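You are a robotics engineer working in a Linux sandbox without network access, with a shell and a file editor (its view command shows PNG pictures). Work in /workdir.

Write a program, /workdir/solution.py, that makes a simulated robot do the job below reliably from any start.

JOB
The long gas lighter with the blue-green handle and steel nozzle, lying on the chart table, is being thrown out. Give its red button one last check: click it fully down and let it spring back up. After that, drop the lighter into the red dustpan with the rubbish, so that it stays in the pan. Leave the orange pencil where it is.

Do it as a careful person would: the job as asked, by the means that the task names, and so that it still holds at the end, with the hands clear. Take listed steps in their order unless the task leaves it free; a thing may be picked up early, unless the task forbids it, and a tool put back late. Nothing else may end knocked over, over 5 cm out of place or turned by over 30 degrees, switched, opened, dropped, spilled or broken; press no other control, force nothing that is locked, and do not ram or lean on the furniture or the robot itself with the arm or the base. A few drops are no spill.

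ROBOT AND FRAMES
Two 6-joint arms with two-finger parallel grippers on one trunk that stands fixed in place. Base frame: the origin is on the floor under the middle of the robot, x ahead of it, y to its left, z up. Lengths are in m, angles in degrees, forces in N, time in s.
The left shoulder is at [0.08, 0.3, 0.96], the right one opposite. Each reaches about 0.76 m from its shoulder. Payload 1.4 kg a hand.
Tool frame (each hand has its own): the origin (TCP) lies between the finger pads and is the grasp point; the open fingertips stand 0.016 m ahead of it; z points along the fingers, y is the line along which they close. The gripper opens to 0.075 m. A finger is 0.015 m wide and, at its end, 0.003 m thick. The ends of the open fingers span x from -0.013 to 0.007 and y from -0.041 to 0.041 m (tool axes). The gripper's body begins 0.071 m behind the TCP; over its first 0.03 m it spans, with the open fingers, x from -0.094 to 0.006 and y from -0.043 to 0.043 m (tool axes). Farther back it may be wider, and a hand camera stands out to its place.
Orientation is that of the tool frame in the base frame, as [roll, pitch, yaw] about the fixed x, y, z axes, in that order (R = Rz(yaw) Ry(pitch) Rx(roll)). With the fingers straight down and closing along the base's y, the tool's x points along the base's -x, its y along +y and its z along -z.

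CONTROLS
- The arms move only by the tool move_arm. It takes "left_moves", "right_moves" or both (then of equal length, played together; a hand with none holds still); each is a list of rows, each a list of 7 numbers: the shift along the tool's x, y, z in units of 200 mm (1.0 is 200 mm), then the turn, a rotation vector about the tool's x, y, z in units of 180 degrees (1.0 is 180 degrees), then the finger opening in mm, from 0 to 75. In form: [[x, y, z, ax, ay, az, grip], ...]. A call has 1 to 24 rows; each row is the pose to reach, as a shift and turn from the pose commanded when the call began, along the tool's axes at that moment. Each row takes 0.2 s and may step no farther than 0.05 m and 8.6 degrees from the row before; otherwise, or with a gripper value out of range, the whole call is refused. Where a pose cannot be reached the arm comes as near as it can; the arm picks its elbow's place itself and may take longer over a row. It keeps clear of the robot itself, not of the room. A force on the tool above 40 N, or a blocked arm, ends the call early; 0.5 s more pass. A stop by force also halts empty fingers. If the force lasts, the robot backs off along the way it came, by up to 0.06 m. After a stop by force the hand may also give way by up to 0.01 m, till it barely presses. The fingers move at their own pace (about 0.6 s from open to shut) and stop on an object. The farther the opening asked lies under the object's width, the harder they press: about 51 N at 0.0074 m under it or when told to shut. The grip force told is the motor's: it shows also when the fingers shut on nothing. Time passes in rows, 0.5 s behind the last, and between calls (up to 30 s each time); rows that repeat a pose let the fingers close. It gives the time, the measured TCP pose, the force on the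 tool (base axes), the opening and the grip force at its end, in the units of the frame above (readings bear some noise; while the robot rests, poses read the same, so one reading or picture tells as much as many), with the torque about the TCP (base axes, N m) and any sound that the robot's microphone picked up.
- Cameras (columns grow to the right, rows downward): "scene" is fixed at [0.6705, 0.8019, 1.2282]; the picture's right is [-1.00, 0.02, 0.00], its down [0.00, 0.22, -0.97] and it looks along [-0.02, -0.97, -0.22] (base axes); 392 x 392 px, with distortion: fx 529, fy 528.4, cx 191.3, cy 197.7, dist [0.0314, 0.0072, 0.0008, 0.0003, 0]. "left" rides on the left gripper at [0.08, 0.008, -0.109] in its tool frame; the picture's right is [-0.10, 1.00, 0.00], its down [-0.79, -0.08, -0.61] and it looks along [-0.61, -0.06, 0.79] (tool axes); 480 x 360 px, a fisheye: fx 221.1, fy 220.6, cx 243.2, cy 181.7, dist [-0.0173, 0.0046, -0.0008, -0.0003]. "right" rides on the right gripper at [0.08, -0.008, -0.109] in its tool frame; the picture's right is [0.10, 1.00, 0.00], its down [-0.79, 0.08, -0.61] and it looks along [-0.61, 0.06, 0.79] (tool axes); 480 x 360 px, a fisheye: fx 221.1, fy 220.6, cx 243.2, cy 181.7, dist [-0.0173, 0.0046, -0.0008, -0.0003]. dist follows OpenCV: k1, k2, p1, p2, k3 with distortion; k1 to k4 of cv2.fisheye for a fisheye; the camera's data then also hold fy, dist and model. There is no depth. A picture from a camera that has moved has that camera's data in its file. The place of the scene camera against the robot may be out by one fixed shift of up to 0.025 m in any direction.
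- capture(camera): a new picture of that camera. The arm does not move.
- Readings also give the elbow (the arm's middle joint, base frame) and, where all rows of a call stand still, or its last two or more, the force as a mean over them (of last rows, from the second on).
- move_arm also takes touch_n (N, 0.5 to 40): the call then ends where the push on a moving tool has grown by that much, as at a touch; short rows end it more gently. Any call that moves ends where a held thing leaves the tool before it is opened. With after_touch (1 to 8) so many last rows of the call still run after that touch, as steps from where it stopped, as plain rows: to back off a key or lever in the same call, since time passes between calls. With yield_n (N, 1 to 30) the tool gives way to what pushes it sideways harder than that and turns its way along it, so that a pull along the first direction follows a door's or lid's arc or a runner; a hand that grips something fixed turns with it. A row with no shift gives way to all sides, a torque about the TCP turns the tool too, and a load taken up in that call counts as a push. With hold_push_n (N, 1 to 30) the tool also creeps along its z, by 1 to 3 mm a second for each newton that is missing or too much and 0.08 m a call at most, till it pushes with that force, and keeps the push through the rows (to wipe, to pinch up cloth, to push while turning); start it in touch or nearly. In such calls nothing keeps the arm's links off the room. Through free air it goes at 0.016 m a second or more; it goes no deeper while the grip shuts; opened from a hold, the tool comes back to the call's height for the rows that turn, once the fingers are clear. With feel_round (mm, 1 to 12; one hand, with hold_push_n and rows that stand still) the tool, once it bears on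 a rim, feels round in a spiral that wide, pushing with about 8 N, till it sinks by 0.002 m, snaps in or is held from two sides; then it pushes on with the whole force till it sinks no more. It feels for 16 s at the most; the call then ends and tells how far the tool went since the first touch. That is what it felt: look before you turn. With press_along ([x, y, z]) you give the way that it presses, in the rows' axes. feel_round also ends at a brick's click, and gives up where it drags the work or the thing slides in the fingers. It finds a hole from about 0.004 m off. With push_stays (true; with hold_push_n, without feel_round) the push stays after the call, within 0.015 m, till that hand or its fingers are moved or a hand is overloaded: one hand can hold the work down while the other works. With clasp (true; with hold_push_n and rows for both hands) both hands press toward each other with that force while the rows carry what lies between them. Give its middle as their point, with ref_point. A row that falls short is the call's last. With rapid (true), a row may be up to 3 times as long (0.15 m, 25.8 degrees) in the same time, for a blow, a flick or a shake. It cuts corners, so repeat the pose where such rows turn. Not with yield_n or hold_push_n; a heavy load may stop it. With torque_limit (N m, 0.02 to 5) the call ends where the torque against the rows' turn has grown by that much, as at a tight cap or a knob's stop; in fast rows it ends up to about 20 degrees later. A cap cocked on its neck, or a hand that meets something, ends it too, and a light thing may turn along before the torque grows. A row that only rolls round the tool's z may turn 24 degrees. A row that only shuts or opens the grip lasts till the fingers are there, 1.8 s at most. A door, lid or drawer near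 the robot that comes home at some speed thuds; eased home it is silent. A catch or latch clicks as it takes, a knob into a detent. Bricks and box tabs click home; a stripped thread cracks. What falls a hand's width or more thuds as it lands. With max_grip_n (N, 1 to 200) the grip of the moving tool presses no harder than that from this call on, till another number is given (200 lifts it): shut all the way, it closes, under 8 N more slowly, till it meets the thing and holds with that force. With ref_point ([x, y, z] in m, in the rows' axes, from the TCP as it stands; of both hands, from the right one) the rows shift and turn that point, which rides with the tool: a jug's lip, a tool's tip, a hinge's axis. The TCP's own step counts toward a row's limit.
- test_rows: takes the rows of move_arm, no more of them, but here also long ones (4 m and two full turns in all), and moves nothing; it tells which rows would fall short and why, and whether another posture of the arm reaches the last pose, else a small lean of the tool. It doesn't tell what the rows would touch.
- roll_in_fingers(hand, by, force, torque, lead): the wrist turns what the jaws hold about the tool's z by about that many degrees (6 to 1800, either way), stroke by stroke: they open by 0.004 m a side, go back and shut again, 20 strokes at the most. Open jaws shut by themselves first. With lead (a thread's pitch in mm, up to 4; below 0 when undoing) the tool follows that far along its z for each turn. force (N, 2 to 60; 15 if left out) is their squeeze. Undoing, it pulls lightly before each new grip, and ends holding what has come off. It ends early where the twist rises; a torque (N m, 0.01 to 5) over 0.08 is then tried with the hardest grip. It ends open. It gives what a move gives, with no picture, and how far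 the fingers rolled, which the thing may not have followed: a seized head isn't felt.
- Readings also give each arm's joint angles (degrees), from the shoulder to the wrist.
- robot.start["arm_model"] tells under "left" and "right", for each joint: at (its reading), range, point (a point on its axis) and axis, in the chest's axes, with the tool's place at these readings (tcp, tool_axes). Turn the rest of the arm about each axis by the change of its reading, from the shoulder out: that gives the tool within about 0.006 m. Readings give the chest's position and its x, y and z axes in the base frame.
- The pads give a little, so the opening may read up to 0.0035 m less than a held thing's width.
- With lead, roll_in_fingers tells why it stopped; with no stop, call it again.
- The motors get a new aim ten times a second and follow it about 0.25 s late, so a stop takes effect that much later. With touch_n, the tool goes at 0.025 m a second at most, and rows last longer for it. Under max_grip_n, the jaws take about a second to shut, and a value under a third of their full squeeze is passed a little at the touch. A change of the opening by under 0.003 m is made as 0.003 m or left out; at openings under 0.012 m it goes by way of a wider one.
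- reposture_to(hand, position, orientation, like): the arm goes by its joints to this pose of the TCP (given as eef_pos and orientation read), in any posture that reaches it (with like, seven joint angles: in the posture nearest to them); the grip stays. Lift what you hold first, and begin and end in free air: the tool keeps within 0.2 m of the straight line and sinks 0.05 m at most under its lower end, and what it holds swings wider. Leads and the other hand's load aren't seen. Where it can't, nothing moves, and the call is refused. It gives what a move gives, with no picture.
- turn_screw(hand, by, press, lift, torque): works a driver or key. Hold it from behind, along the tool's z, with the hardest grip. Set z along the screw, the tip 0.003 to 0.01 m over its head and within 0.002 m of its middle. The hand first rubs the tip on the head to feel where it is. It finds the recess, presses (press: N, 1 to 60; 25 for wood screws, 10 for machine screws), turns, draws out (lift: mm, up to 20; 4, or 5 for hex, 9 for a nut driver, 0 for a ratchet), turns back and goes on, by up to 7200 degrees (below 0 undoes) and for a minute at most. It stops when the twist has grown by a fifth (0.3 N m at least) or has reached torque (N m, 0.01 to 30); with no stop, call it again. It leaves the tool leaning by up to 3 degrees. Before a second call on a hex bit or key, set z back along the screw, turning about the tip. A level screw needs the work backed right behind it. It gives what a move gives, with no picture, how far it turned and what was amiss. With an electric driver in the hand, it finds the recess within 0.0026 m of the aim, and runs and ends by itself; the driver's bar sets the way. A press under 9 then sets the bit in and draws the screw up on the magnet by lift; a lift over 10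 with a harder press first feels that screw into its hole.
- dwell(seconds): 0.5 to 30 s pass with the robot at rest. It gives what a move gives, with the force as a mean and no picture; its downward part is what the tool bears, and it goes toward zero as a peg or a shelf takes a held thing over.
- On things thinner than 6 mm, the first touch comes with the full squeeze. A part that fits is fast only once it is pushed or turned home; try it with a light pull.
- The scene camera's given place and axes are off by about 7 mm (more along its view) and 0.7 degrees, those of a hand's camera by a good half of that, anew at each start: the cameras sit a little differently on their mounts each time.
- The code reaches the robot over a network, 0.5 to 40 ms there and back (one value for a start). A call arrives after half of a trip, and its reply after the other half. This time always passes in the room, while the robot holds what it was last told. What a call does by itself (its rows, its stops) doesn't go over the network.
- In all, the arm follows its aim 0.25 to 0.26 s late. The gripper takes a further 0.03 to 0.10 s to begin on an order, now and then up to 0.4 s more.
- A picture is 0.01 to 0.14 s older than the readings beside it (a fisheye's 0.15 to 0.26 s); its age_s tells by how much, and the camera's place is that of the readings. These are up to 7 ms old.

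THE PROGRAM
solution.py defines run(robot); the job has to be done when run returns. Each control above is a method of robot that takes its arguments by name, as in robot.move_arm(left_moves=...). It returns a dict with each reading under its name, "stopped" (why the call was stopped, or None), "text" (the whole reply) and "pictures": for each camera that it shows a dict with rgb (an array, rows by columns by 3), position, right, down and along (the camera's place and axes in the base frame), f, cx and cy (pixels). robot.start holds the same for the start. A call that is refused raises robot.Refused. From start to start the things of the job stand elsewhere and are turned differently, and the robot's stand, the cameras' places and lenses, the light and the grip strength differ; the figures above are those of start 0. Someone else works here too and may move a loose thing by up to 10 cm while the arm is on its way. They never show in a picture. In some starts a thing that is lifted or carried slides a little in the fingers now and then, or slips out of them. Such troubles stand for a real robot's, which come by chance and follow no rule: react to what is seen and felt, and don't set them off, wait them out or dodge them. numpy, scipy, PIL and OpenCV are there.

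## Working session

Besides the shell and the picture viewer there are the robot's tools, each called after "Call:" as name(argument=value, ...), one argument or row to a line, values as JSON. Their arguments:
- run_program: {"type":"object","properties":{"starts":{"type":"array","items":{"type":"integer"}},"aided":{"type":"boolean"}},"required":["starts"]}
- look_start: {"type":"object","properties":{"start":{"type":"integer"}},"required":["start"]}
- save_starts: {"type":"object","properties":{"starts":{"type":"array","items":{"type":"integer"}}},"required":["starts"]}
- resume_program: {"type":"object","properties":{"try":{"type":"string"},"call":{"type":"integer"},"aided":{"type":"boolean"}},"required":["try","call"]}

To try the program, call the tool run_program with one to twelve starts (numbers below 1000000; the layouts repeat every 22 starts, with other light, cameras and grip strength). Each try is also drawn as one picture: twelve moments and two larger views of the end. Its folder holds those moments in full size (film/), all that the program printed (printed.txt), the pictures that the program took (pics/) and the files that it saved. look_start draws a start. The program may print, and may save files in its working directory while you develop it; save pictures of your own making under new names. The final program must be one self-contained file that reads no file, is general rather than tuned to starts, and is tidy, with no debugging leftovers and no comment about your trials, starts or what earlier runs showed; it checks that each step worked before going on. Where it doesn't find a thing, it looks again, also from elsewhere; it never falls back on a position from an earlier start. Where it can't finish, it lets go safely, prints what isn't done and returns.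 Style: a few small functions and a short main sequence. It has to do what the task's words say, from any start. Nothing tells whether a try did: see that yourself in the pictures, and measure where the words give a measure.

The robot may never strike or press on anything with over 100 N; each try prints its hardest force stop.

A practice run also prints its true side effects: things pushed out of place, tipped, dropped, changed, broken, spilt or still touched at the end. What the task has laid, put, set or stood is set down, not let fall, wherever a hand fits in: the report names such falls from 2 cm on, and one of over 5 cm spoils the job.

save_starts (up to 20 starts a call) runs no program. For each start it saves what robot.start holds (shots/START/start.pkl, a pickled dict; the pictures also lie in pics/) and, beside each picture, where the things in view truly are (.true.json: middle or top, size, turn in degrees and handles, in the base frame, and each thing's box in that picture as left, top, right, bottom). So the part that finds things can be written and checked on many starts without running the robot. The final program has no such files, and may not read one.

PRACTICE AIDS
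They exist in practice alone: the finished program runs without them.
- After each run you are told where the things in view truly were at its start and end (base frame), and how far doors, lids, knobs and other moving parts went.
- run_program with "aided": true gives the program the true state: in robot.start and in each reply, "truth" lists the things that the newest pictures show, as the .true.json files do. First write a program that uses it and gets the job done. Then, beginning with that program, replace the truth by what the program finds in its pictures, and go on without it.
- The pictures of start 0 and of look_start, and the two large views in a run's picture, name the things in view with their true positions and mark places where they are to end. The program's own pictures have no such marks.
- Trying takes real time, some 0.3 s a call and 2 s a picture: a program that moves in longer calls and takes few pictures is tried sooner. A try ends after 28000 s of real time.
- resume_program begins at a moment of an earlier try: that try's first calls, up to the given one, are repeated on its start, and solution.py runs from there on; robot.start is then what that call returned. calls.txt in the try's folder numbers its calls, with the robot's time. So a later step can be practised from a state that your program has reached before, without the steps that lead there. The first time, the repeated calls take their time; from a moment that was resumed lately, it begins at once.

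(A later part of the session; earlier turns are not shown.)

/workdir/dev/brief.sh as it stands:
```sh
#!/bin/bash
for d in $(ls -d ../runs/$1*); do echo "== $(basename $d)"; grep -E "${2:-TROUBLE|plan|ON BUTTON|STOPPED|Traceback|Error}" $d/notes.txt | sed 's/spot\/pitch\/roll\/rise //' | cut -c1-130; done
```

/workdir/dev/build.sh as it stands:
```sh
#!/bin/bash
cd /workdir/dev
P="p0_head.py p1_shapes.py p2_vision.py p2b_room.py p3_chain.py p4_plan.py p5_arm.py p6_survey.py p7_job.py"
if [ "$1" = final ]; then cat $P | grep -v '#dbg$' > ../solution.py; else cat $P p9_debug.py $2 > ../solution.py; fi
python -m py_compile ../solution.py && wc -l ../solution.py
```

Call:
run_program(
  starts=[211,212,213,214,215,216,217,218,219,225,230],
  aided=true,
)

```text
start 211: the program ran to its end; ended at 137 s after 91 calls; force stops 0; side effects: none; picture: runs/024_start211/film.png
truly, at the start (base frame, m): lighter button middle [0.551, 0.032, 0.909], slid to -0.0 (shut 0.0, open 0.003); long gas lighter middle [0.556, 0.0, 0.892], turned -83.0 degrees; dustpan middle [0.726, -0.052, 0.912], turned -90.0 degrees; pilot book door latch middle [0.455, -0.208, 0.84], turned to 0.0 degrees (shut 0.0, open 90.0); portable radio middle [0.7, -0.35, 1.015], turned -90.0 degrees; top navigation drawer middle [0.631, 0.06, 0.724], slid to 0.0 (shut 0.0, open 0.336); chart pencil middle [0.769, 0.23, 0.884], turned -90.0 degrees; harbour chart middle [0.65, 0.59, 0.88], its own corners [[0.489, 0.792, 0.88], [0.511, 0.372, 0.88], [0.811, 0.388, 0.881], [0.789, 0.808, 0.88]], 100% lying open; top chart drawer middle [0.628, 0.58, 0.743], slid to 0.0 (shut 0.0, open 0.336); pilot book door middle [0.471, -0.289, 0.476], turned to 0.0 degrees (shut 0.0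, open 105.0)
truly, at the end (base frame, m): lighter button middle [0.718, -0.105, 0.913], slid to -0.0 (shut 0.0, open 0.003); long gas lighter middle [0.742, -0.126, 0.896], turned -42.0 degrees; dustpan middle [0.726, -0.052, 0.912], turned -90.0 degrees; pilot book door latch middle [0.455, -0.208, 0.84], turned to 0.0 degrees (shut 0.0, open 90.0); portable radio middle [0.7, -0.35, 1.015], turned -90.0 degrees
truly, parts that move: lighter button slides from 0 (shut) to 3 (open) mm: -0 at the start, -0 to 3 on the way, -0 at the end; pilot book door latch turns from 0 (shut) to 90 (open) degrees: 0 at the start, 0 to 0 on the way, 0 at the end; top navigation drawer slides from 0 (shut) to 336 (open) mm: 0 at the start, 0 to 0 on the way, 0 at the end; top chart drawer slides from 0 (shut) to 336 (open) mm: 0 at the start, 0 to 0 on the way, 0 at the end; pilot book door turns from 0 (shut) to 105 (open) degrees: 0 at the start, 0 to 0 on the way, 0 at the end; plotter clear button slides from 0 (shut) to 3 (open) mm: -0 at the start, -0 to -0 on the way, -0 at the end; plotter mark button slides from 0 (shut) to 3 (open) mm: -0 at the start, -0 to -0 on the way, -0 at the end; plotter power button slides from 0 (shut) to 3 (open) mm: -0 at the start, -0 to -0 on the way, -0 at the end
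cpu 30

start 212: the program ran to its end; ended at 85 s after 63 calls; force stops 0; side effects: none; picture: runs/024_start212/film.png
truly, at the start (base frame, m): lighter button middle [0.487, 0.125, 0.909], slid to -0.0 (shut 0.0, open 0.003); long gas lighter middle [0.487, 0.092, 0.892], turned -90.0 degrees; dustpan middle [0.647, -0.083, 0.912], turned -91.0 degrees; pilot book door latch middle [0.455, -0.208, 0.84], turned to 0.0 degrees (shut 0.0, open 90.0); chart pencil middle [0.667, 0.23, 0.884], turned -90.0 degrees; portable radio middle [0.7, -0.35, 1.015], turned -90.0 degrees; top navigation drawer middle [0.631, 0.06, 0.724], slid to 0.0 (shut 0.0, open 0.336); harbour chart middle [0.65, 0.59, 0.88], its own corners [[0.489, 0.792, 0.88], [0.511, 0.372, 0.88], [0.811, 0.388, 0.881], [0.789, 0.808, 0.88]], 100% lying open; top chart drawer middle [0.628, 0.58, 0.743], slid to 0.0 (shut 0.0, open 0.336); pilot book door middle [0.471, -0.289, 0.476], turned to 0.0 degrees (shut 0.0, open 105.0)
truly, at the end (base frame, m): lighter button middle [0.61, -0.137, 0.913], slid to -0.0 (shut 0.0, open 0.003); long gas lighter middle [0.634, -0.159, 0.896], turned -43.0 degrees; dustpan middle [0.647, -0.083, 0.912], turned -91.0 degrees; pilot book door latch middle [0.455, -0.208, 0.84], turned to 0.0 degrees (shut 0.0, open 90.0); portable radio middle [0.7, -0.35, 1.015], turned -90.0 degrees
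truly, parts that move: lighter button slides from 0 (shut) to 3 (open) mm: -0 at the start, -0 to 3 on the way, -0 at the end; pilot book door latch turns from 0 (shut) to 90 (open) degrees: 0 at the start, 0 to 0 on the way, 0 at the end; top navigation drawer slides from 0 (shut) to 336 (open) mm: 0 at the start, 0 to 0 on the way, 0 at the end; top chart drawer slides from 0 (shut) to 336 (open) mm: 0 at the start, 0 to 0 on the way, 0 at the end; pilot book door turns from 0 (shut) to 105 (open) degrees: 0 at the start, 0 to 0 on the way, 0 at the end; plotter mark button slides from 0 (shut) to 3 (open) mm: -0 at the start, -0 to -0 on the way, -0 at the end; plotter power button slides from 0 (shut) to 3 (open) mm: -0 at the start, -0 to -0 on the way, -0 at the end; plotter clear button slides from 0 (shut) to 3 (open) mm: -0 at the start, -0 to -0 on the way, -0 at the end
cpu 14

start 213: the program ran to its end; ended at 80 s after 63 calls; force stops 0; side effects: none; picture: runs/024_start213/film.png
truly, at the start (base frame, m): long gas lighter middle [0.419, 0.256, 0.892], turned 128.0 degrees; dustpan middle [0.617, -0.042, 0.912], turned 160.0 degrees; pilot book door latch middle [0.355, -0.158, 0.84], turned to 0.0 degrees (shut 0.0, open 90.0); portable radio middle [0.6, -0.3, 1.015], turned -90.0 degrees; top navigation drawer middle [0.531, 0.11, 0.724], slid to 0.0 (shut 0.0, open 0.336); pilot book door middle [0.371, -0.239, 0.476], turned to 0.0 degrees (shut 0.0, open 105.0); harbour chart middle [0.55, 0.64, 0.88], its own corners [[0.389, 0.842, 0.88], [0.411, 0.422, 0.88], [0.711, 0.438, 0.881], [0.689, 0.858, 0.88]], 100% lying open; chart pencil middle [0.73, 0.28, 0.884], turned -90.0 degrees; top chart drawer middle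 [0.528, 0.63, 0.743], slid to 0.0 (shut 0.0, open 0.336)
truly, at the end (base frame, m): lighter button middle [0.568, -0.019, 0.913], slid to -0.0 (shut 0.0, open 0.003); long gas lighter middle [0.539, -0.033, 0.896], turned -153.0 degrees; dustpan middle [0.617, -0.041, 0.912], turned 160.0 degrees; portable radio middle [0.6, -0.3, 1.015], turned -90.0 degrees; pilot book door latch middle [0.355, -0.158, 0.84], turned to 0.0 degrees (shut 0.0, open 90.0); harbour chart middle [0.55, 0.64, 0.88], its own corners [[0.389, 0.842, 0.88], [0.411, 0.422, 0.88], [0.711, 0.438, 0.881], [0.689, 0.858, 0.88]], 100% lying open
truly, parts that move: pilot book door latch turns from 0 (shut) to 90 (open) degrees: 0 at the start, 0 to 0 on the way, 0 at the end; top navigation drawer slides from 0 (shut) to 336 (open) mm: 0 at the start, 0 to 0 on the way, 0 at the end; pilot book door turns from 0 (shut) to 105 (open) degrees: 0 at the start, 0 to 0 on the way, 0 at the end; top chart drawer slides from 0 (shut) to 336 (open) mm: 0 at the start, 0 to 0 on the way, 0 at the end; plotter mark button slides from 0 (shut) to 3 (open) mm: -0 at the start, -0 to -0 on the way, -0 at the end; plotter clear button slides from 0 (shut) to 3 (open) mm: -0 at the start, -0 to -0 on the way, -0 at the end; plotter power button slides from 0 (shut) to 3 (open) mm: -0 at the start, -0 to -0 on the way, -0 at the end; anchor watch knob turns from 0 (shut) to 150 (open) degrees: 0 at the start, 0 to 0 on the way, 0 at the end
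cpu 8

start 214: the program ran to its end; ended at 143 s after 98 calls; force stops 0; side effects: none; picture: runs/024_start214/film.png
truly, at the start (base frame, m): lighter button middle [0.627, 0.15, 0.909], slid to -0.0 (shut 0.0, open 0.003); long gas lighter middle [0.598, 0.166, 0.892], turned 152.0 degrees; dustpan middle [0.617, -0.152, 0.912], turned -30.0 degrees; pilot book door latch middle [0.455, -0.258, 0.84], turned to 0.0 degrees (shut 0.0, open 90.0); portable radio middle [0.7, -0.4, 1.015], turned -90.0 degrees; harbour chart middle [0.65, 0.54, 0.88], its own corners [[0.489, 0.742, 0.88], [0.511, 0.322, 0.88], [0.811, 0.338, 0.881], [0.789, 0.758, 0.88]], 100% lying open; top chart drawer middle [0.628, 0.53, 0.743], slid to 0.0 (shut 0.0, open 0.336); chart pencil middle [0.782, 0.18, 0.884], turned -90.0 degrees; top navigation drawer middle [0.631, 0.01, 0.724], slid to 0.0 (shut 0.0, open 0.336); pilot book door middle [0.471, -0.339, 0.476], turned to 0.0 degrees (shut 0.0, open 105.0); fourth chart drawer middle [0.628, 0.53, 0.597], slid to -0.0 (shut 0.0, open 0.336)
truly, at the end (base frame, m): lighter button middle [0.656, -0.206, 0.913], slid to -0.0 (shut 0.0, open 0.003); long gas lighter middle [0.688, -0.197, 0.896], turned 17.0 degrees; dustpan middle [0.617, -0.152, 0.912], turned -30.0 degrees; pilot book door latch middle [0.455, -0.258, 0.84], turned to 0.0 degrees (shut 0.0, open 90.0); portable radio middle [0.7, -0.4, 1.015], turned -90.0 degrees; harbour chart middle [0.65, 0.54, 0.88], its own corners [[0.489, 0.742, 0.88], [0.511, 0.322, 0.88], [0.811, 0.338, 0.881], [0.789, 0.758, 0.88]], 100% lying open
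truly, parts that move: lighter button slides from 0 (shut) to 3 (open) mm: -0 at the start, -0 to 3 on the way, -0 at the end; pilot book door latch turns from 0 (shut) to 90 (open) degrees: 0 at the start, 0 to 0 on the way, 0 at the end; top chart drawer slides from 0 (shut) to 336 (open) mm: 0 at the start, 0 to 0 on the way, 0 at the end; top navigation drawer slides from 0 (shut) to 336 (open) mm: 0 at the start, 0 to 0 on the way, 0 at the end; pilot book door turns from 0 (shut) to 105 (open) degrees: 0 at the start, 0 to 0 on the way, 0 at the end; fourth chart drawer slides from 0 (shut) to 336 (open) mm: -0 at the start, -0 to -0 on the way, -0 at the end; plotter power button slides from 0 (shut) to 3 (open) mm: -0 at the start, -0 to -0 on the way, -0 at the end; plotter mark button slides from 0 (shut) to 3 (open) mm: -0 at the start, -0 to -0 on the way, -0 at the end
cpu 31

start 215: the program ran to its end; ended at 101 s after 77 calls; force stops 0; side effects: none; picture: runs/024_start215/film.png
truly, at the start (base frame, m): lighter button middle [0.563, 0.187, 0.909], slid to -0.0 (shut 0.0, open 0.003); long gas lighter middle [0.532, 0.195, 0.892], turned 165.0 degrees; dustpan middle [0.602, -0.084, 0.912], turned 33.0 degrees; pilot book door latch middle [0.405, -0.208, 0.84], turned to 0.0 degrees (shut 0.0, open 90.0); portable radio middle [0.65, -0.35, 1.015], turned -90.0 degrees; top navigation drawer middle [0.581, 0.06, 0.724], slid to 0.0 (shut 0.0, open 0.336); harbour chart middle [0.6, 0.59, 0.88], its own corners [[0.439, 0.792, 0.88], [0.461, 0.372, 0.88], [0.761, 0.388, 0.881], [0.739, 0.808, 0.88]], 100% lying open; chart pencil middle [0.716, 0.23, 0.884], turned -90.0 degrees; top chart drawer middle [0.578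, 0.58, 0.743], slid to 0.0 (shut 0.0, open 0.336); pilot book door middle [0.421, -0.289, 0.476], turned to 0.0 degrees (shut 0.0, open 105.0)
truly, at the end (base frame, m): lighter button middle [0.676, -0.065, 0.913], slid to -0.0 (shut 0.0, open 0.003); long gas lighter middle [0.682, -0.033, 0.896], turned 80.0 degrees; dustpan middle [0.602, -0.084, 0.912], turned 34.0 degrees; pilot book door latch middle [0.405, -0.208, 0.84], turned to 0.0 degrees (shut 0.0, open 90.0); portable radio middle [0.65, -0.35, 1.015], turned -90.0 degrees; harbour chart middle [0.6, 0.59, 0.88], its own corners [[0.439, 0.792, 0.88], [0.461, 0.372, 0.88], [0.761, 0.388, 0.881], [0.739, 0.808, 0.88]], 100% lying open
truly, parts that move: lighter button slides from 0 (shut) to 3 (open) mm: -0 at the start, -0 to 3 on the way, -0 at the end; pilot book door latch turns from 0 (shut) to 90 (open) degrees: 0 at the start, 0 to 0 on the way, 0 at the end; top navigation drawer slides from 0 (shut) to 336 (open) mm: 0 at the start, 0 to 0 on the way, 0 at the end; top chart drawer slides from 0 (shut) to 336 (open) mm: 0 at the start, 0 to 0 on the way, 0 at the end; pilot book door turns from 0 (shut) to 105 (open) degrees: 0 at the start, 0 to 0 on the way, 0 at the end; plotter mark button slides from 0 (shut) to 3 (open) mm: -0 at the start, -0 to -0 on the way, -0 at the end; plotter power button slides from 0 (shut) to 3 (open) mm: -0 at the start, -0 to -0 on the way, -0 at the end; plotter clear button slides from 0 (shut) to 3 (open) mm: -0 at the start, -0 to -0 on the way, -0 at the end
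cpu 9

start 216: the program ran to its end; ended at 154 s after 87 calls; force stops 0; side effects: none; picture: runs/024_start216/film.png
truly, at the start (base frame, m): lighter button middle [0.47, 0.069, 0.909], slid to -0.0 (shut 0.0, open 0.003); long gas lighter middle [0.47, 0.036, 0.892], turned -90.0 degrees; dustpan middle [0.674, -0.117, 0.912], turned -82.0 degrees; pilot book door latch middle [0.405, -0.208, 0.84], turned to 0.0 degrees (shut 0.0, open 90.0); portable radio middle [0.65, -0.35, 1.015], turned -90.0 degrees; chart pencil middle [0.65, 0.174, 0.884], turned -90.0 degrees; top navigation drawer middle [0.581, 0.06, 0.724], slid to 0.0 (shut 0.0, open 0.336); harbour chart middle [0.6, 0.59, 0.88], its own corners [[0.439, 0.792, 0.88], [0.461, 0.372, 0.88], [0.761, 0.388, 0.881], [0.739, 0.808, 0.88]], 100% lying open; top chart drawer middle [0.578, 0.58, 0.743], slid to 0.0 (shut 0.0, open 0.336); pilot book door middle [0.421, -0.289, 0.476], turned to 0.0 degrees (shut 0.0, open 105.0)
truly, at the end (base frame, m): lighter button middle [0.659, -0.174, 0.913], slid to -0.0 (shut 0.0, open 0.003); long gas lighter middle [0.686, -0.193, 0.896], turned -34.0 degrees; dustpan middle [0.674, -0.117, 0.912], turned -82.0 degrees; pilot book door latch middle [0.405, -0.208, 0.84], turned to 0.0 degrees (shut 0.0, open 90.0); portable radio middle [0.65, -0.35, 1.015], turned -90.0 degrees; harbour chart middle [0.6, 0.59, 0.88], its own corners [[0.439, 0.792, 0.88], [0.461, 0.372, 0.88], [0.761, 0.388, 0.881], [0.739, 0.808, 0.88]], 100% lying open
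truly, parts that move: lighter button slides from 0 (shut) to 3 (open) mm: -0 at the start, -0 to 3 on the way, -0 at the end; pilot book door latch turns from 0 (shut) to 90 (open) degrees: 0 at the start, 0 to 0 on the way, 0 at the end; top navigation drawer slides from 0 (shut) to 336 (open) mm: 0 at the start, 0 to 0 on the way, 0 at the end; top chart drawer slides from 0 (shut) to 336 (open) mm: 0 at the start, 0 to 0 on the way, 0 at the end; pilot book door turns from 0 (shut) to 105 (open) degrees: 0 at the start, 0 to 0 on the way, 0 at the end; plotter mark button slides from 0 (shut) to 3 (open) mm: -0 at the start, -0 to -0 on the way, -0 at the end; plotter clear button slides from 0 (shut) to 3 (open) mm: -0 at the start, -0 to -0 on the way, -0 at the end; echo sounder switch turns from -24 (shut) to 24 (open) degrees: -24 at the start, -24 to -24 on the way, -24 at the end
cpu 54

start 217: the program ran to its end; ended at 132 s after 96 calls; force stops 0; side effects: none; picture: runs/024_start217/film.png
truly, at the start (base frame, m): lighter button middle [0.42, 0.047, 0.909], slid to -0.0 (shut 0.0, open 0.003); long gas lighter middle [0.42, 0.014, 0.892], turned -90.0 degrees; dustpan middle [0.557, -0.127, 0.912], turned -90.0 degrees; pilot book door latch middle [0.355, -0.208, 0.84], turned to 0.0 degrees (shut 0.0, open 90.0); portable radio middle [0.6, -0.35, 1.015], turned -90.0 degrees; chart pencil middle [0.6, 0.152, 0.884], turned -90.0 degrees; top navigation drawer middle [0.531, 0.06, 0.724], slid to 0.0 (shut 0.0, open 0.336); harbour chart middle [0.55, 0.59, 0.88], its own corners [[0.389, 0.792, 0.88], [0.411, 0.372, 0.88], [0.711, 0.388, 0.881], [0.689, 0.808, 0.88]], 100% lying open; top chart drawer middle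 [0.528, 0.58, 0.743], slid to 0.0 (shut 0.0, open 0.336); pilot book door middle [0.371, -0.289, 0.476], turned to 0.0 degrees (shut 0.0, open 105.0)
truly, at the end (base frame, m): lighter button middle [0.578, -0.18, 0.913], slid to -0.0 (shut 0.0, open 0.003); long gas lighter middle [0.553, -0.201, 0.896], turned -139.0 degrees; dustpan middle [0.557, -0.127, 0.912], turned -90.0 degrees; pilot book door latch middle [0.355, -0.208, 0.84], turned to 0.0 degrees (shut 0.0, open 90.0); portable radio middle [0.6, -0.35, 1.015], turned -90.0 degrees; harbour chart middle [0.55, 0.59, 0.88], its own corners [[0.389, 0.792, 0.88], [0.411, 0.372, 0.88], [0.711, 0.388, 0.881], [0.689, 0.808, 0.88]], 100% lying open; chart pencil middle [0.6, 0.152, 0.884], turned -90.0 degrees
truly, parts that move: lighter button slides from 0 (shut) to 3 (open) mm: -0 at the start, -0 to 3 on the way, -0 at the end; pilot book door latch turns from 0 (shut) to 90 (open) degrees: 0 at the start, 0 to 0 on the way, 0 at the end; top navigation drawer slides from 0 (shut) to 336 (open) mm: 0 at the start, 0 to 0 on the way, 0 at the end; top chart drawer slides from 0 (shut) to 336 (open) mm: 0 at the start, 0 to 0 on the way, 0 at the end; pilot book door turns from 0 (shut) to 105 (open) degrees: 0 at the start, 0 to 0 on the way, 0 at the end; plotter clear button slides from 0 (shut) to 3 (open) mm: -0 at the start, -0 to -0 on the way, -0 at the end; plotter mark button slides from 0 (shut) to 3 (open) mm: -0 at the start, -0 to -0 on the way, -0 at the end; plotter power button slides from 0 (shut) to 3 (open) mm: -0 at the start, -0 to -0 on the way, -0 at the end
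cpu 17

start 218: the program ran to its end; ended at 101 s after 72 calls; force stops 0; side effects: none; picture: runs/024_start218/film.png
truly, at the start (base frame, m): lighter button middle [0.567, 0.221, 0.909], slid to -0.0 (shut 0.0, open 0.003); long gas lighter middle [0.545, 0.245, 0.892], turned 132.0 degrees; dustpan middle [0.713, -0.079, 0.912], turned -163.0 degrees; pilot book door latch middle [0.455, -0.208, 0.84], turned to 0.0 degrees (shut 0.0, open 90.0); portable radio middle [0.7, -0.35, 1.015], turned -90.0 degrees; chart pencil middle [0.731, 0.23, 0.884], turned -90.0 degrees; top navigation drawer middle [0.631, 0.06, 0.724], slid to 0.0 (shut 0.0, open 0.336); harbour chart middle [0.65, 0.59, 0.88], its own corners [[0.489, 0.792, 0.88], [0.511, 0.372, 0.88], [0.811, 0.388, 0.881], [0.789, 0.808, 0.88]], 100% lying open; top chart drawer middle [0.628, 0.58, 0.743], slid to 0.0 (shut 0.0, open 0.336); pilot book door middle [0.471, -0.289, 0.476], turned to 0.0 degrees (shut 0.0, open 105.0)
truly, at the end (base frame, m): lighter button middle [0.652, -0.09, 0.913], slid to -0.0 (shut 0.0, open 0.003); long gas lighter middle [0.638, -0.119, 0.896], turned -115.0 degrees; dustpan middle [0.713, -0.079, 0.912], turned -163.0 degrees; pilot book door latch middle [0.455, -0.208, 0.84], turned to 0.0 degrees (shut 0.0, open 90.0); portable radio middle [0.7, -0.35, 1.015], turned -90.0 degrees
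truly, parts that move: lighter button slides from 0 (shut) to 3 (open) mm: -0 at the start, -0 to 3 on the way, -0 at the end; pilot book door latch turns from 0 (shut) to 90 (open) degrees: 0 at the start, 0 to 0 on the way, 0 at the end; top navigation drawer slides from 0 (shut) to 336 (open) mm: 0 at the start, 0 to 0 on the way, 0 at the end; top chart drawer slides from 0 (shut) to 336 (open) mm: 0 at the start, 0 to 0 on the way, 0 at the end; pilot book door turns from 0 (shut) to 105 (open) degrees: 0 at the start, 0 to 0 on the way, 0 at the end; plotter power button slides from 0 (shut) to 3 (open) mm: -0 at the start, -0 to -0 on the way, -0 at the end; plotter mark button slides from 0 (shut) to 3 (open) mm: -0 at the start, -0 to -0 on the way, -0 at the end; plotter clear button slides from 0 (shut) to 3 (open) mm: -0 at the start, -0 to -0 on the way, -0 at the end
cpu 8

start 219: the program ran to its end; ended at 98 s after 72 calls; force stops 0; side effects: none; picture: runs/024_start219/film.png
truly, at the start (base frame, m): lighter button middle [0.476, 0.151, 0.909], slid to -0.0 (shut 0.0, open 0.003); long gas lighter middle [0.503, 0.17, 0.892], turned 36.0 degrees; dustpan middle [0.687, -0.128, 0.912], turned 94.0 degrees; pilot book door latch middle [0.355, -0.208, 0.84], turned to 0.0 degrees (shut 0.0, open 90.0); portable radio middle [0.6, -0.35, 1.015], turned -90.0 degrees; top navigation drawer middle [0.531, 0.06, 0.724], slid to 0.0 (shut 0.0, open 0.336); harbour chart middle [0.55, 0.59, 0.88], its own corners [[0.389, 0.792, 0.88], [0.411, 0.372, 0.88], [0.711, 0.388, 0.881], [0.689, 0.808, 0.88]], 100% lying open; top chart drawer middle [0.528, 0.58, 0.743], slid to 0.0 (shut 0.0, open 0.336); chart pencil middle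 [0.699, 0.23, 0.884], turned -90.0 degrees; pilot book door middle [0.371, -0.289, 0.476], turned to 0.0 degrees (shut 0.0, open 105.0)
truly, at the end (base frame, m): lighter button middle [0.669, -0.064, 0.913], slid to -0.0 (shut 0.0, open 0.003); long gas lighter middle [0.692, -0.04, 0.896], turned 47.0 degrees; dustpan middle [0.687, -0.128, 0.912], turned 94.0 degrees; pilot book door latch middle [0.355, -0.208, 0.84], turned to 0.0 degrees (shut 0.0, open 90.0); portable radio middle [0.6, -0.35, 1.015], turned -90.0 degrees; harbour chart middle [0.55, 0.59, 0.88], its own corners [[0.389, 0.792, 0.88], [0.411, 0.372, 0.88], [0.711, 0.388, 0.881], [0.689, 0.808, 0.88]], 100% lying open; shoal depth knob middle [0.739, -0.345, 1.195], turned to 0.0 degrees (shut 0.0, open 150.0)
truly, parts that move: lighter button slides from 0 (shut) to 3 (open) mm: -0 at the start, -0 to 3 on the way, -0 at the end; pilot book door latch turns from 0 (shut) to 90 (open) degrees: 0 at the start, 0 to 0 on the way, 0 at the end; top navigation drawer slides from 0 (shut) to 336 (open) mm: 0 at the start, 0 to 0 on the way, 0 at the end; top chart drawer slides from 0 (shut) to 336 (open) mm: 0 at the start, 0 to 0 on the way, 0 at the end; pilot book door turns from 0 (shut) to 105 (open) degrees: 0 at the start, 0 to 0 on the way, 0 at the end; plotter power button slides from 0 (shut) to 3 (open) mm: -0 at the start, -0 to -0 on the way, -0 at the end; plotter mark button slides from 0 (shut) to 3 (open) mm: -0 at the start, -0 to -0 on the way, -0 at the end; plotter clear button slides from 0 (shut) to 3 (open) mm: -0 at the start, -0 to -0 on the way, -0 at the end
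cpu 11

start 225: the program ran to its end; ended at 202 s after 138 calls; force stops 0; side effects: none; picture: runs/024_start225/film.png
truly, at the start (base frame, m): long gas lighter middle [0.343, 0.589, 0.892], turned -123.0 degrees; dustpan middle [0.576, 0.488, 0.912], turned 62.0 degrees; top navigation drawer middle [0.404, 0.488, 0.724], slid to 0.0 (shut 0.0, open 0.336); harbour chart middle [0.042, 0.877, 0.88], its own corners [[-0.214, 0.906, 0.88], [0.098, 0.625, 0.88], [0.299, 0.848, 0.881], [-0.013, 1.129, 0.88]], 100% lying open; chart pencil middle [0.446, 0.771, 0.884], turned -45.0 degrees; plotter power button middle [0.462, 0.73, 1.15], slid to -0.0 (shut 0.0, open 0.003); plotter mark button middle [0.515, 0.677, 1.15], slid to -0.0 (shut 0.0, open 0.003)
truly, at the end (base frame, m): lighter button middle [0.596, 0.571, 0.914], slid to -0.0 (shut 0.0, open 0.003); long gas lighter middle [0.613, 0.544, 0.896], turned -58.0 degrees; dustpan middle [0.576, 0.488, 0.912], turned 62.0 degrees; plotter clear button middle [0.568, 0.624, 1.15], slid to -0.0 (shut 0.0, open 0.003); plotter mark button middle [0.515, 0.677, 1.15], slid to -0.0 (shut 0.0, open 0.003); plotter power button middle [0.462, 0.73, 1.15], slid to -0.0 (shut 0.0, open 0.003); anchor watch knob middle [0.641, 0.545, 1.28], turned to 0.0 degrees (shut 0.0, open 150.0)
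truly, parts that move: top navigation drawer slides from 0 (shut) to 336 (open) mm: 0 at the start, 0 to 0 on the way, 0 at the end; plotter power button slides from 0 (shut) to 3 (open) mm: -0 at the start, -0 to -0 on the way, -0 at the end; plotter mark button slides from 0 (shut) to 3 (open) mm: -0 at the start, -0 to -0 on the way, -0 at the end; plotter clear button slides from 0 (shut) to 3 (open) mm: -0 at the start, -0 to -0 on the way, -0 at the end; print button slides from 0 (shut) to 3 (open) mm: -0 at the start, -0 to -0 on the way, -0 at the end; anchor watch knob turns from 0 (shut) to 150 (open) degrees: 0 at the start, 0 to 0 on the way, 0 at the end; echo sounder switch turns from -24 (shut) to 24 (open) degrees: -24 at the start, -24 to -24 on the way, -24 at the end; pilot book door latch turns from 0 (shut) to 90 (open) degrees: 0 at the start, 0 to 0 on the way, 0 at the end
cpu 48

start 230: the program ran to its end; ended at 98 s after 69 calls; force stops 0; side effects: none; picture: runs/024_start230/film.png
truly, at the start (base frame, m): lighter button middle [0.602, 0.284, 0.909], slid to -0.0 (shut 0.0, open 0.003); long gas lighter middle [0.575, 0.267, 0.892], turned -148.0 degrees; dustpan middle [0.644, -0.04, 0.912], turned 90.0 degrees; pilot book door latch middle [0.405, -0.158, 0.84], turned to 0.0 degrees (shut 0.0, open 90.0); portable radio middle [0.65, -0.3, 1.015], turned -90.0 degrees; top navigation drawer middle [0.581, 0.11, 0.724], slid to 0.0 (shut 0.0, open 0.336); pilot book door middle [0.421, -0.239, 0.476], turned to 0.0 degrees (shut 0.0, open 105.0); harbour chart middle [0.6, 0.64, 0.88], its own corners [[0.439, 0.842, 0.88], [0.461, 0.422, 0.88], [0.761, 0.438, 0.881], [0.739, 0.858, 0.88]], 100%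 lying open; top chart drawer middle [0.578, 0.63, 0.743], slid to 0.0 (shut 0.0, open 0.336)
truly, at the end (base frame, m): lighter button middle [0.645, 0.003, 0.913], slid to -0.0 (shut 0.0, open 0.003); long gas lighter middle [0.667, 0.027, 0.896], turned 47.0 degrees; dustpan middle [0.644, -0.04, 0.912], turned 90.0 degrees; pilot book door latch middle [0.405, -0.158, 0.84], turned to 0.0 degrees (shut 0.0, open 90.0); portable radio middle [0.65, -0.3, 1.015], turned -90.0 degrees
truly, parts that move: lighter button slides from 0 (shut) to 3 (open) mm: -0 at the start, -0 to 3 on the way, -0 at the end; pilot book door latch turns from 0 (shut) to 90 (open) degrees: 0 at the start, 0 to 0 on the way, 0 at the end; top navigation drawer slides from 0 (shut) to 336 (open) mm: 0 at the start, 0 to 0 on the way, 0 at the end; pilot book door turns from 0 (shut) to 105 (open) degrees: 0 at the start, 0 to 0 on the way, 0 at the end; top chart drawer slides from 0 (shut) to 336 (open) mm: 0 at the start, 0 to 0 on the way, 0 at the end; plotter mark button slides from 0 (shut) to 3 (open) mm: -0 at the start, -0 to -0 on the way, -0 at the end; plotter clear button slides from 0 (shut) to 3 (open) mm: -0 at the start, -0 to -0 on the way, -0 at the end; plotter power button slides from 0 (shut) to 3 (open) mm: -0 at the start, -0 to -0 on the way, -0 at the end
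cpu 8
```

```bash
cd /workdir/dev; ./brief.sh 024 'TROUBLE|Traceback|Error|REANCHOR' | cut -c1-90 | tr '\n' '|' | sed 's/|==/\n==/g'; echo; cat fin.py; python fin.py 024
```

```text
== 024_start211
== 024_start212
== 024_start213
== 024_start214
== 024_start215|TROUBLE the lighter has moved
== 024_start216
== 024_start217|TROUBLE the lighter has moved|TROUBLE the right arm was stopped (stopped in row 3 (right hand): the held thing left the 
== 024_start218|TROUBLE the lighter has moved
== 024_start219
== 024_start225|TROUBLE the lighter has moved|TROUBLE the left arm was stopped (stopped in row 3 (left hand): the held thing left the to|TROUBLE the left arm was stopped (stopped in row 3 (left hand): the held thing left the to
== 024_start230|TROUBLE the lighter has moved|
exec(open('load.py').read())
import pickle,re
for d in sorted(sum([glob.glob(f'../runs/{a}*') for a in sys.argv[1:]],[])):
    if not os.path.exists(d+'/log.pkl'): continue
    L=pickle.load(open(d+'/log.pkl','rb')); T={}; plan=None; notes=[e[1] for e in L if e[0]=='note']; prev=None; before=None
    for e in L:
        if e[0]=='read':
            T.update({t['name']:t for t in e[2].get('truth',[])})
        if e[0]=='note' and e[1].startswith('pan '): plan=prev
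        if e[0]=='note' and e[1].startswith('in pan'): prev=e[1]
    if not plan: continue
    v=np.array(re.findall(r'-?\d+\.\d*',plan),float).reshape(2,3)
    P=true_pan(T['dustpan']); l=true_lighter(T['long gas lighter'])
    q=1000*carry(inv(P)@l,[[-.06,0,0],[0.068,0,0],[.195,0,0]])[:,:2]
    c=[n for n in notes if n.startswith('CARRY')][-1].split('rise ')[1].split(')')[0]
    print(d[8:].ljust(13),'plan',v[:,1].round(),'true',q[1].round(),'err',(q[1]-v[:,1]).round(),'butt',q[0].round(),'tip',q[2].round(),c)
024_start211  plan [40. 10.] true [33. 16.] err [-7.  6.] butt [-53. -79.] tip [118. 111.] (1.40 0.00 40.00 14.00
024_start212  plan [ 25. -17.] true [ 35. -11.] err [10.  5.] butt [ -51. -106.] tip [120.  83.] (0.80 -30.00 0.00 28.00
024_start213  plan [40. 10.] true [35. 20.] err [-5. 10.] butt [-52. -74.] tip [121. 112.] (1.40 0.00 30.00 12.00
024_start214  plan [38. -2.] true [43. -3.] err [ 5. -1.] butt [-44. -97.] tip [129.  90.] (0.80 -10.00 10.00 12.00
024_start215  plan [50. 10.] true [54. -2.] err [  4. -12.] butt [-35. -94.] tip [142.  89.] (2.10 0.00 -50.00 25.00
024_start216  plan [40.  0.] true [36.  2.] err [-4.  2.] butt [-50. -93.] tip [121.  96.] (0.80 0.00 10.00 2.00
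024_start217  plan [40.  0.] true [33. -4.] err [-7. -4.] butt [-51.  92.] tip [ 116. -100.] (0.80 0.00 10.00 4.00
024_start218  plan [48. -2.] true [42. 17.] err [-6. 19.] butt [-43. -78.] tip [127. 111.] (1.50 -10.00 50.00 15.00
024_start219  plan [40.  0.] true [ 46. -11.] err [  6. -11.] butt [-41.  82.] tip [ 133. -104.] (0.80 0.00 -10.00 4.00
024_start225  plan [10. -0.] true [25. -7.] err [15. -7.] butt [ 89. 104.] tip [ -38. -117.] (6.50 0.00 40.00 13.00
024_start230  plan [ 40. -10.] true [ 26. -23.] err [-14. -13.] butt [-68.  64.] tip [ 119. -110.] (2.00 0.00 -40.00 15.00
```

```bash
cd /workdir/dev; mkdir -p bak4; cp p*.py bak4/; ./build.sh final; awk 'length>120 {print FILENAME": "FNR}' ../solution.py; grep -n "dbg\|note(\|LOG\|fmt(\|open(\|truth" ../solution.py; grep -n "#" ../solution.py | grep -v -- "-----" | cut -c1-150; md5sum ../solution.py
```

```text
1251 ../solution.py
87:# The lighter's frame: origin in the middle of the handle, x towards the nozzle, z through the button.
91:# The pan's frame: origin on the table under the middle of the floor, x towards the lip.
548:LEEWAY = 0.02  # how much of the space kept round them may be used where there is no other way
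753:    leans[:, 0, 3] = np.where(pitch > 0, NOZZLE_END, -0.1) * (1 - leans[:, 0, 0])  # it will fall about its lower end
1055:            world.pan = frame(shift * [1, 1, 0]) @ world.pan  # so small a shift is the camera's, and holds for both
76a21e8f717cc6711b1a7cee066b87ca  ../solution.py
```

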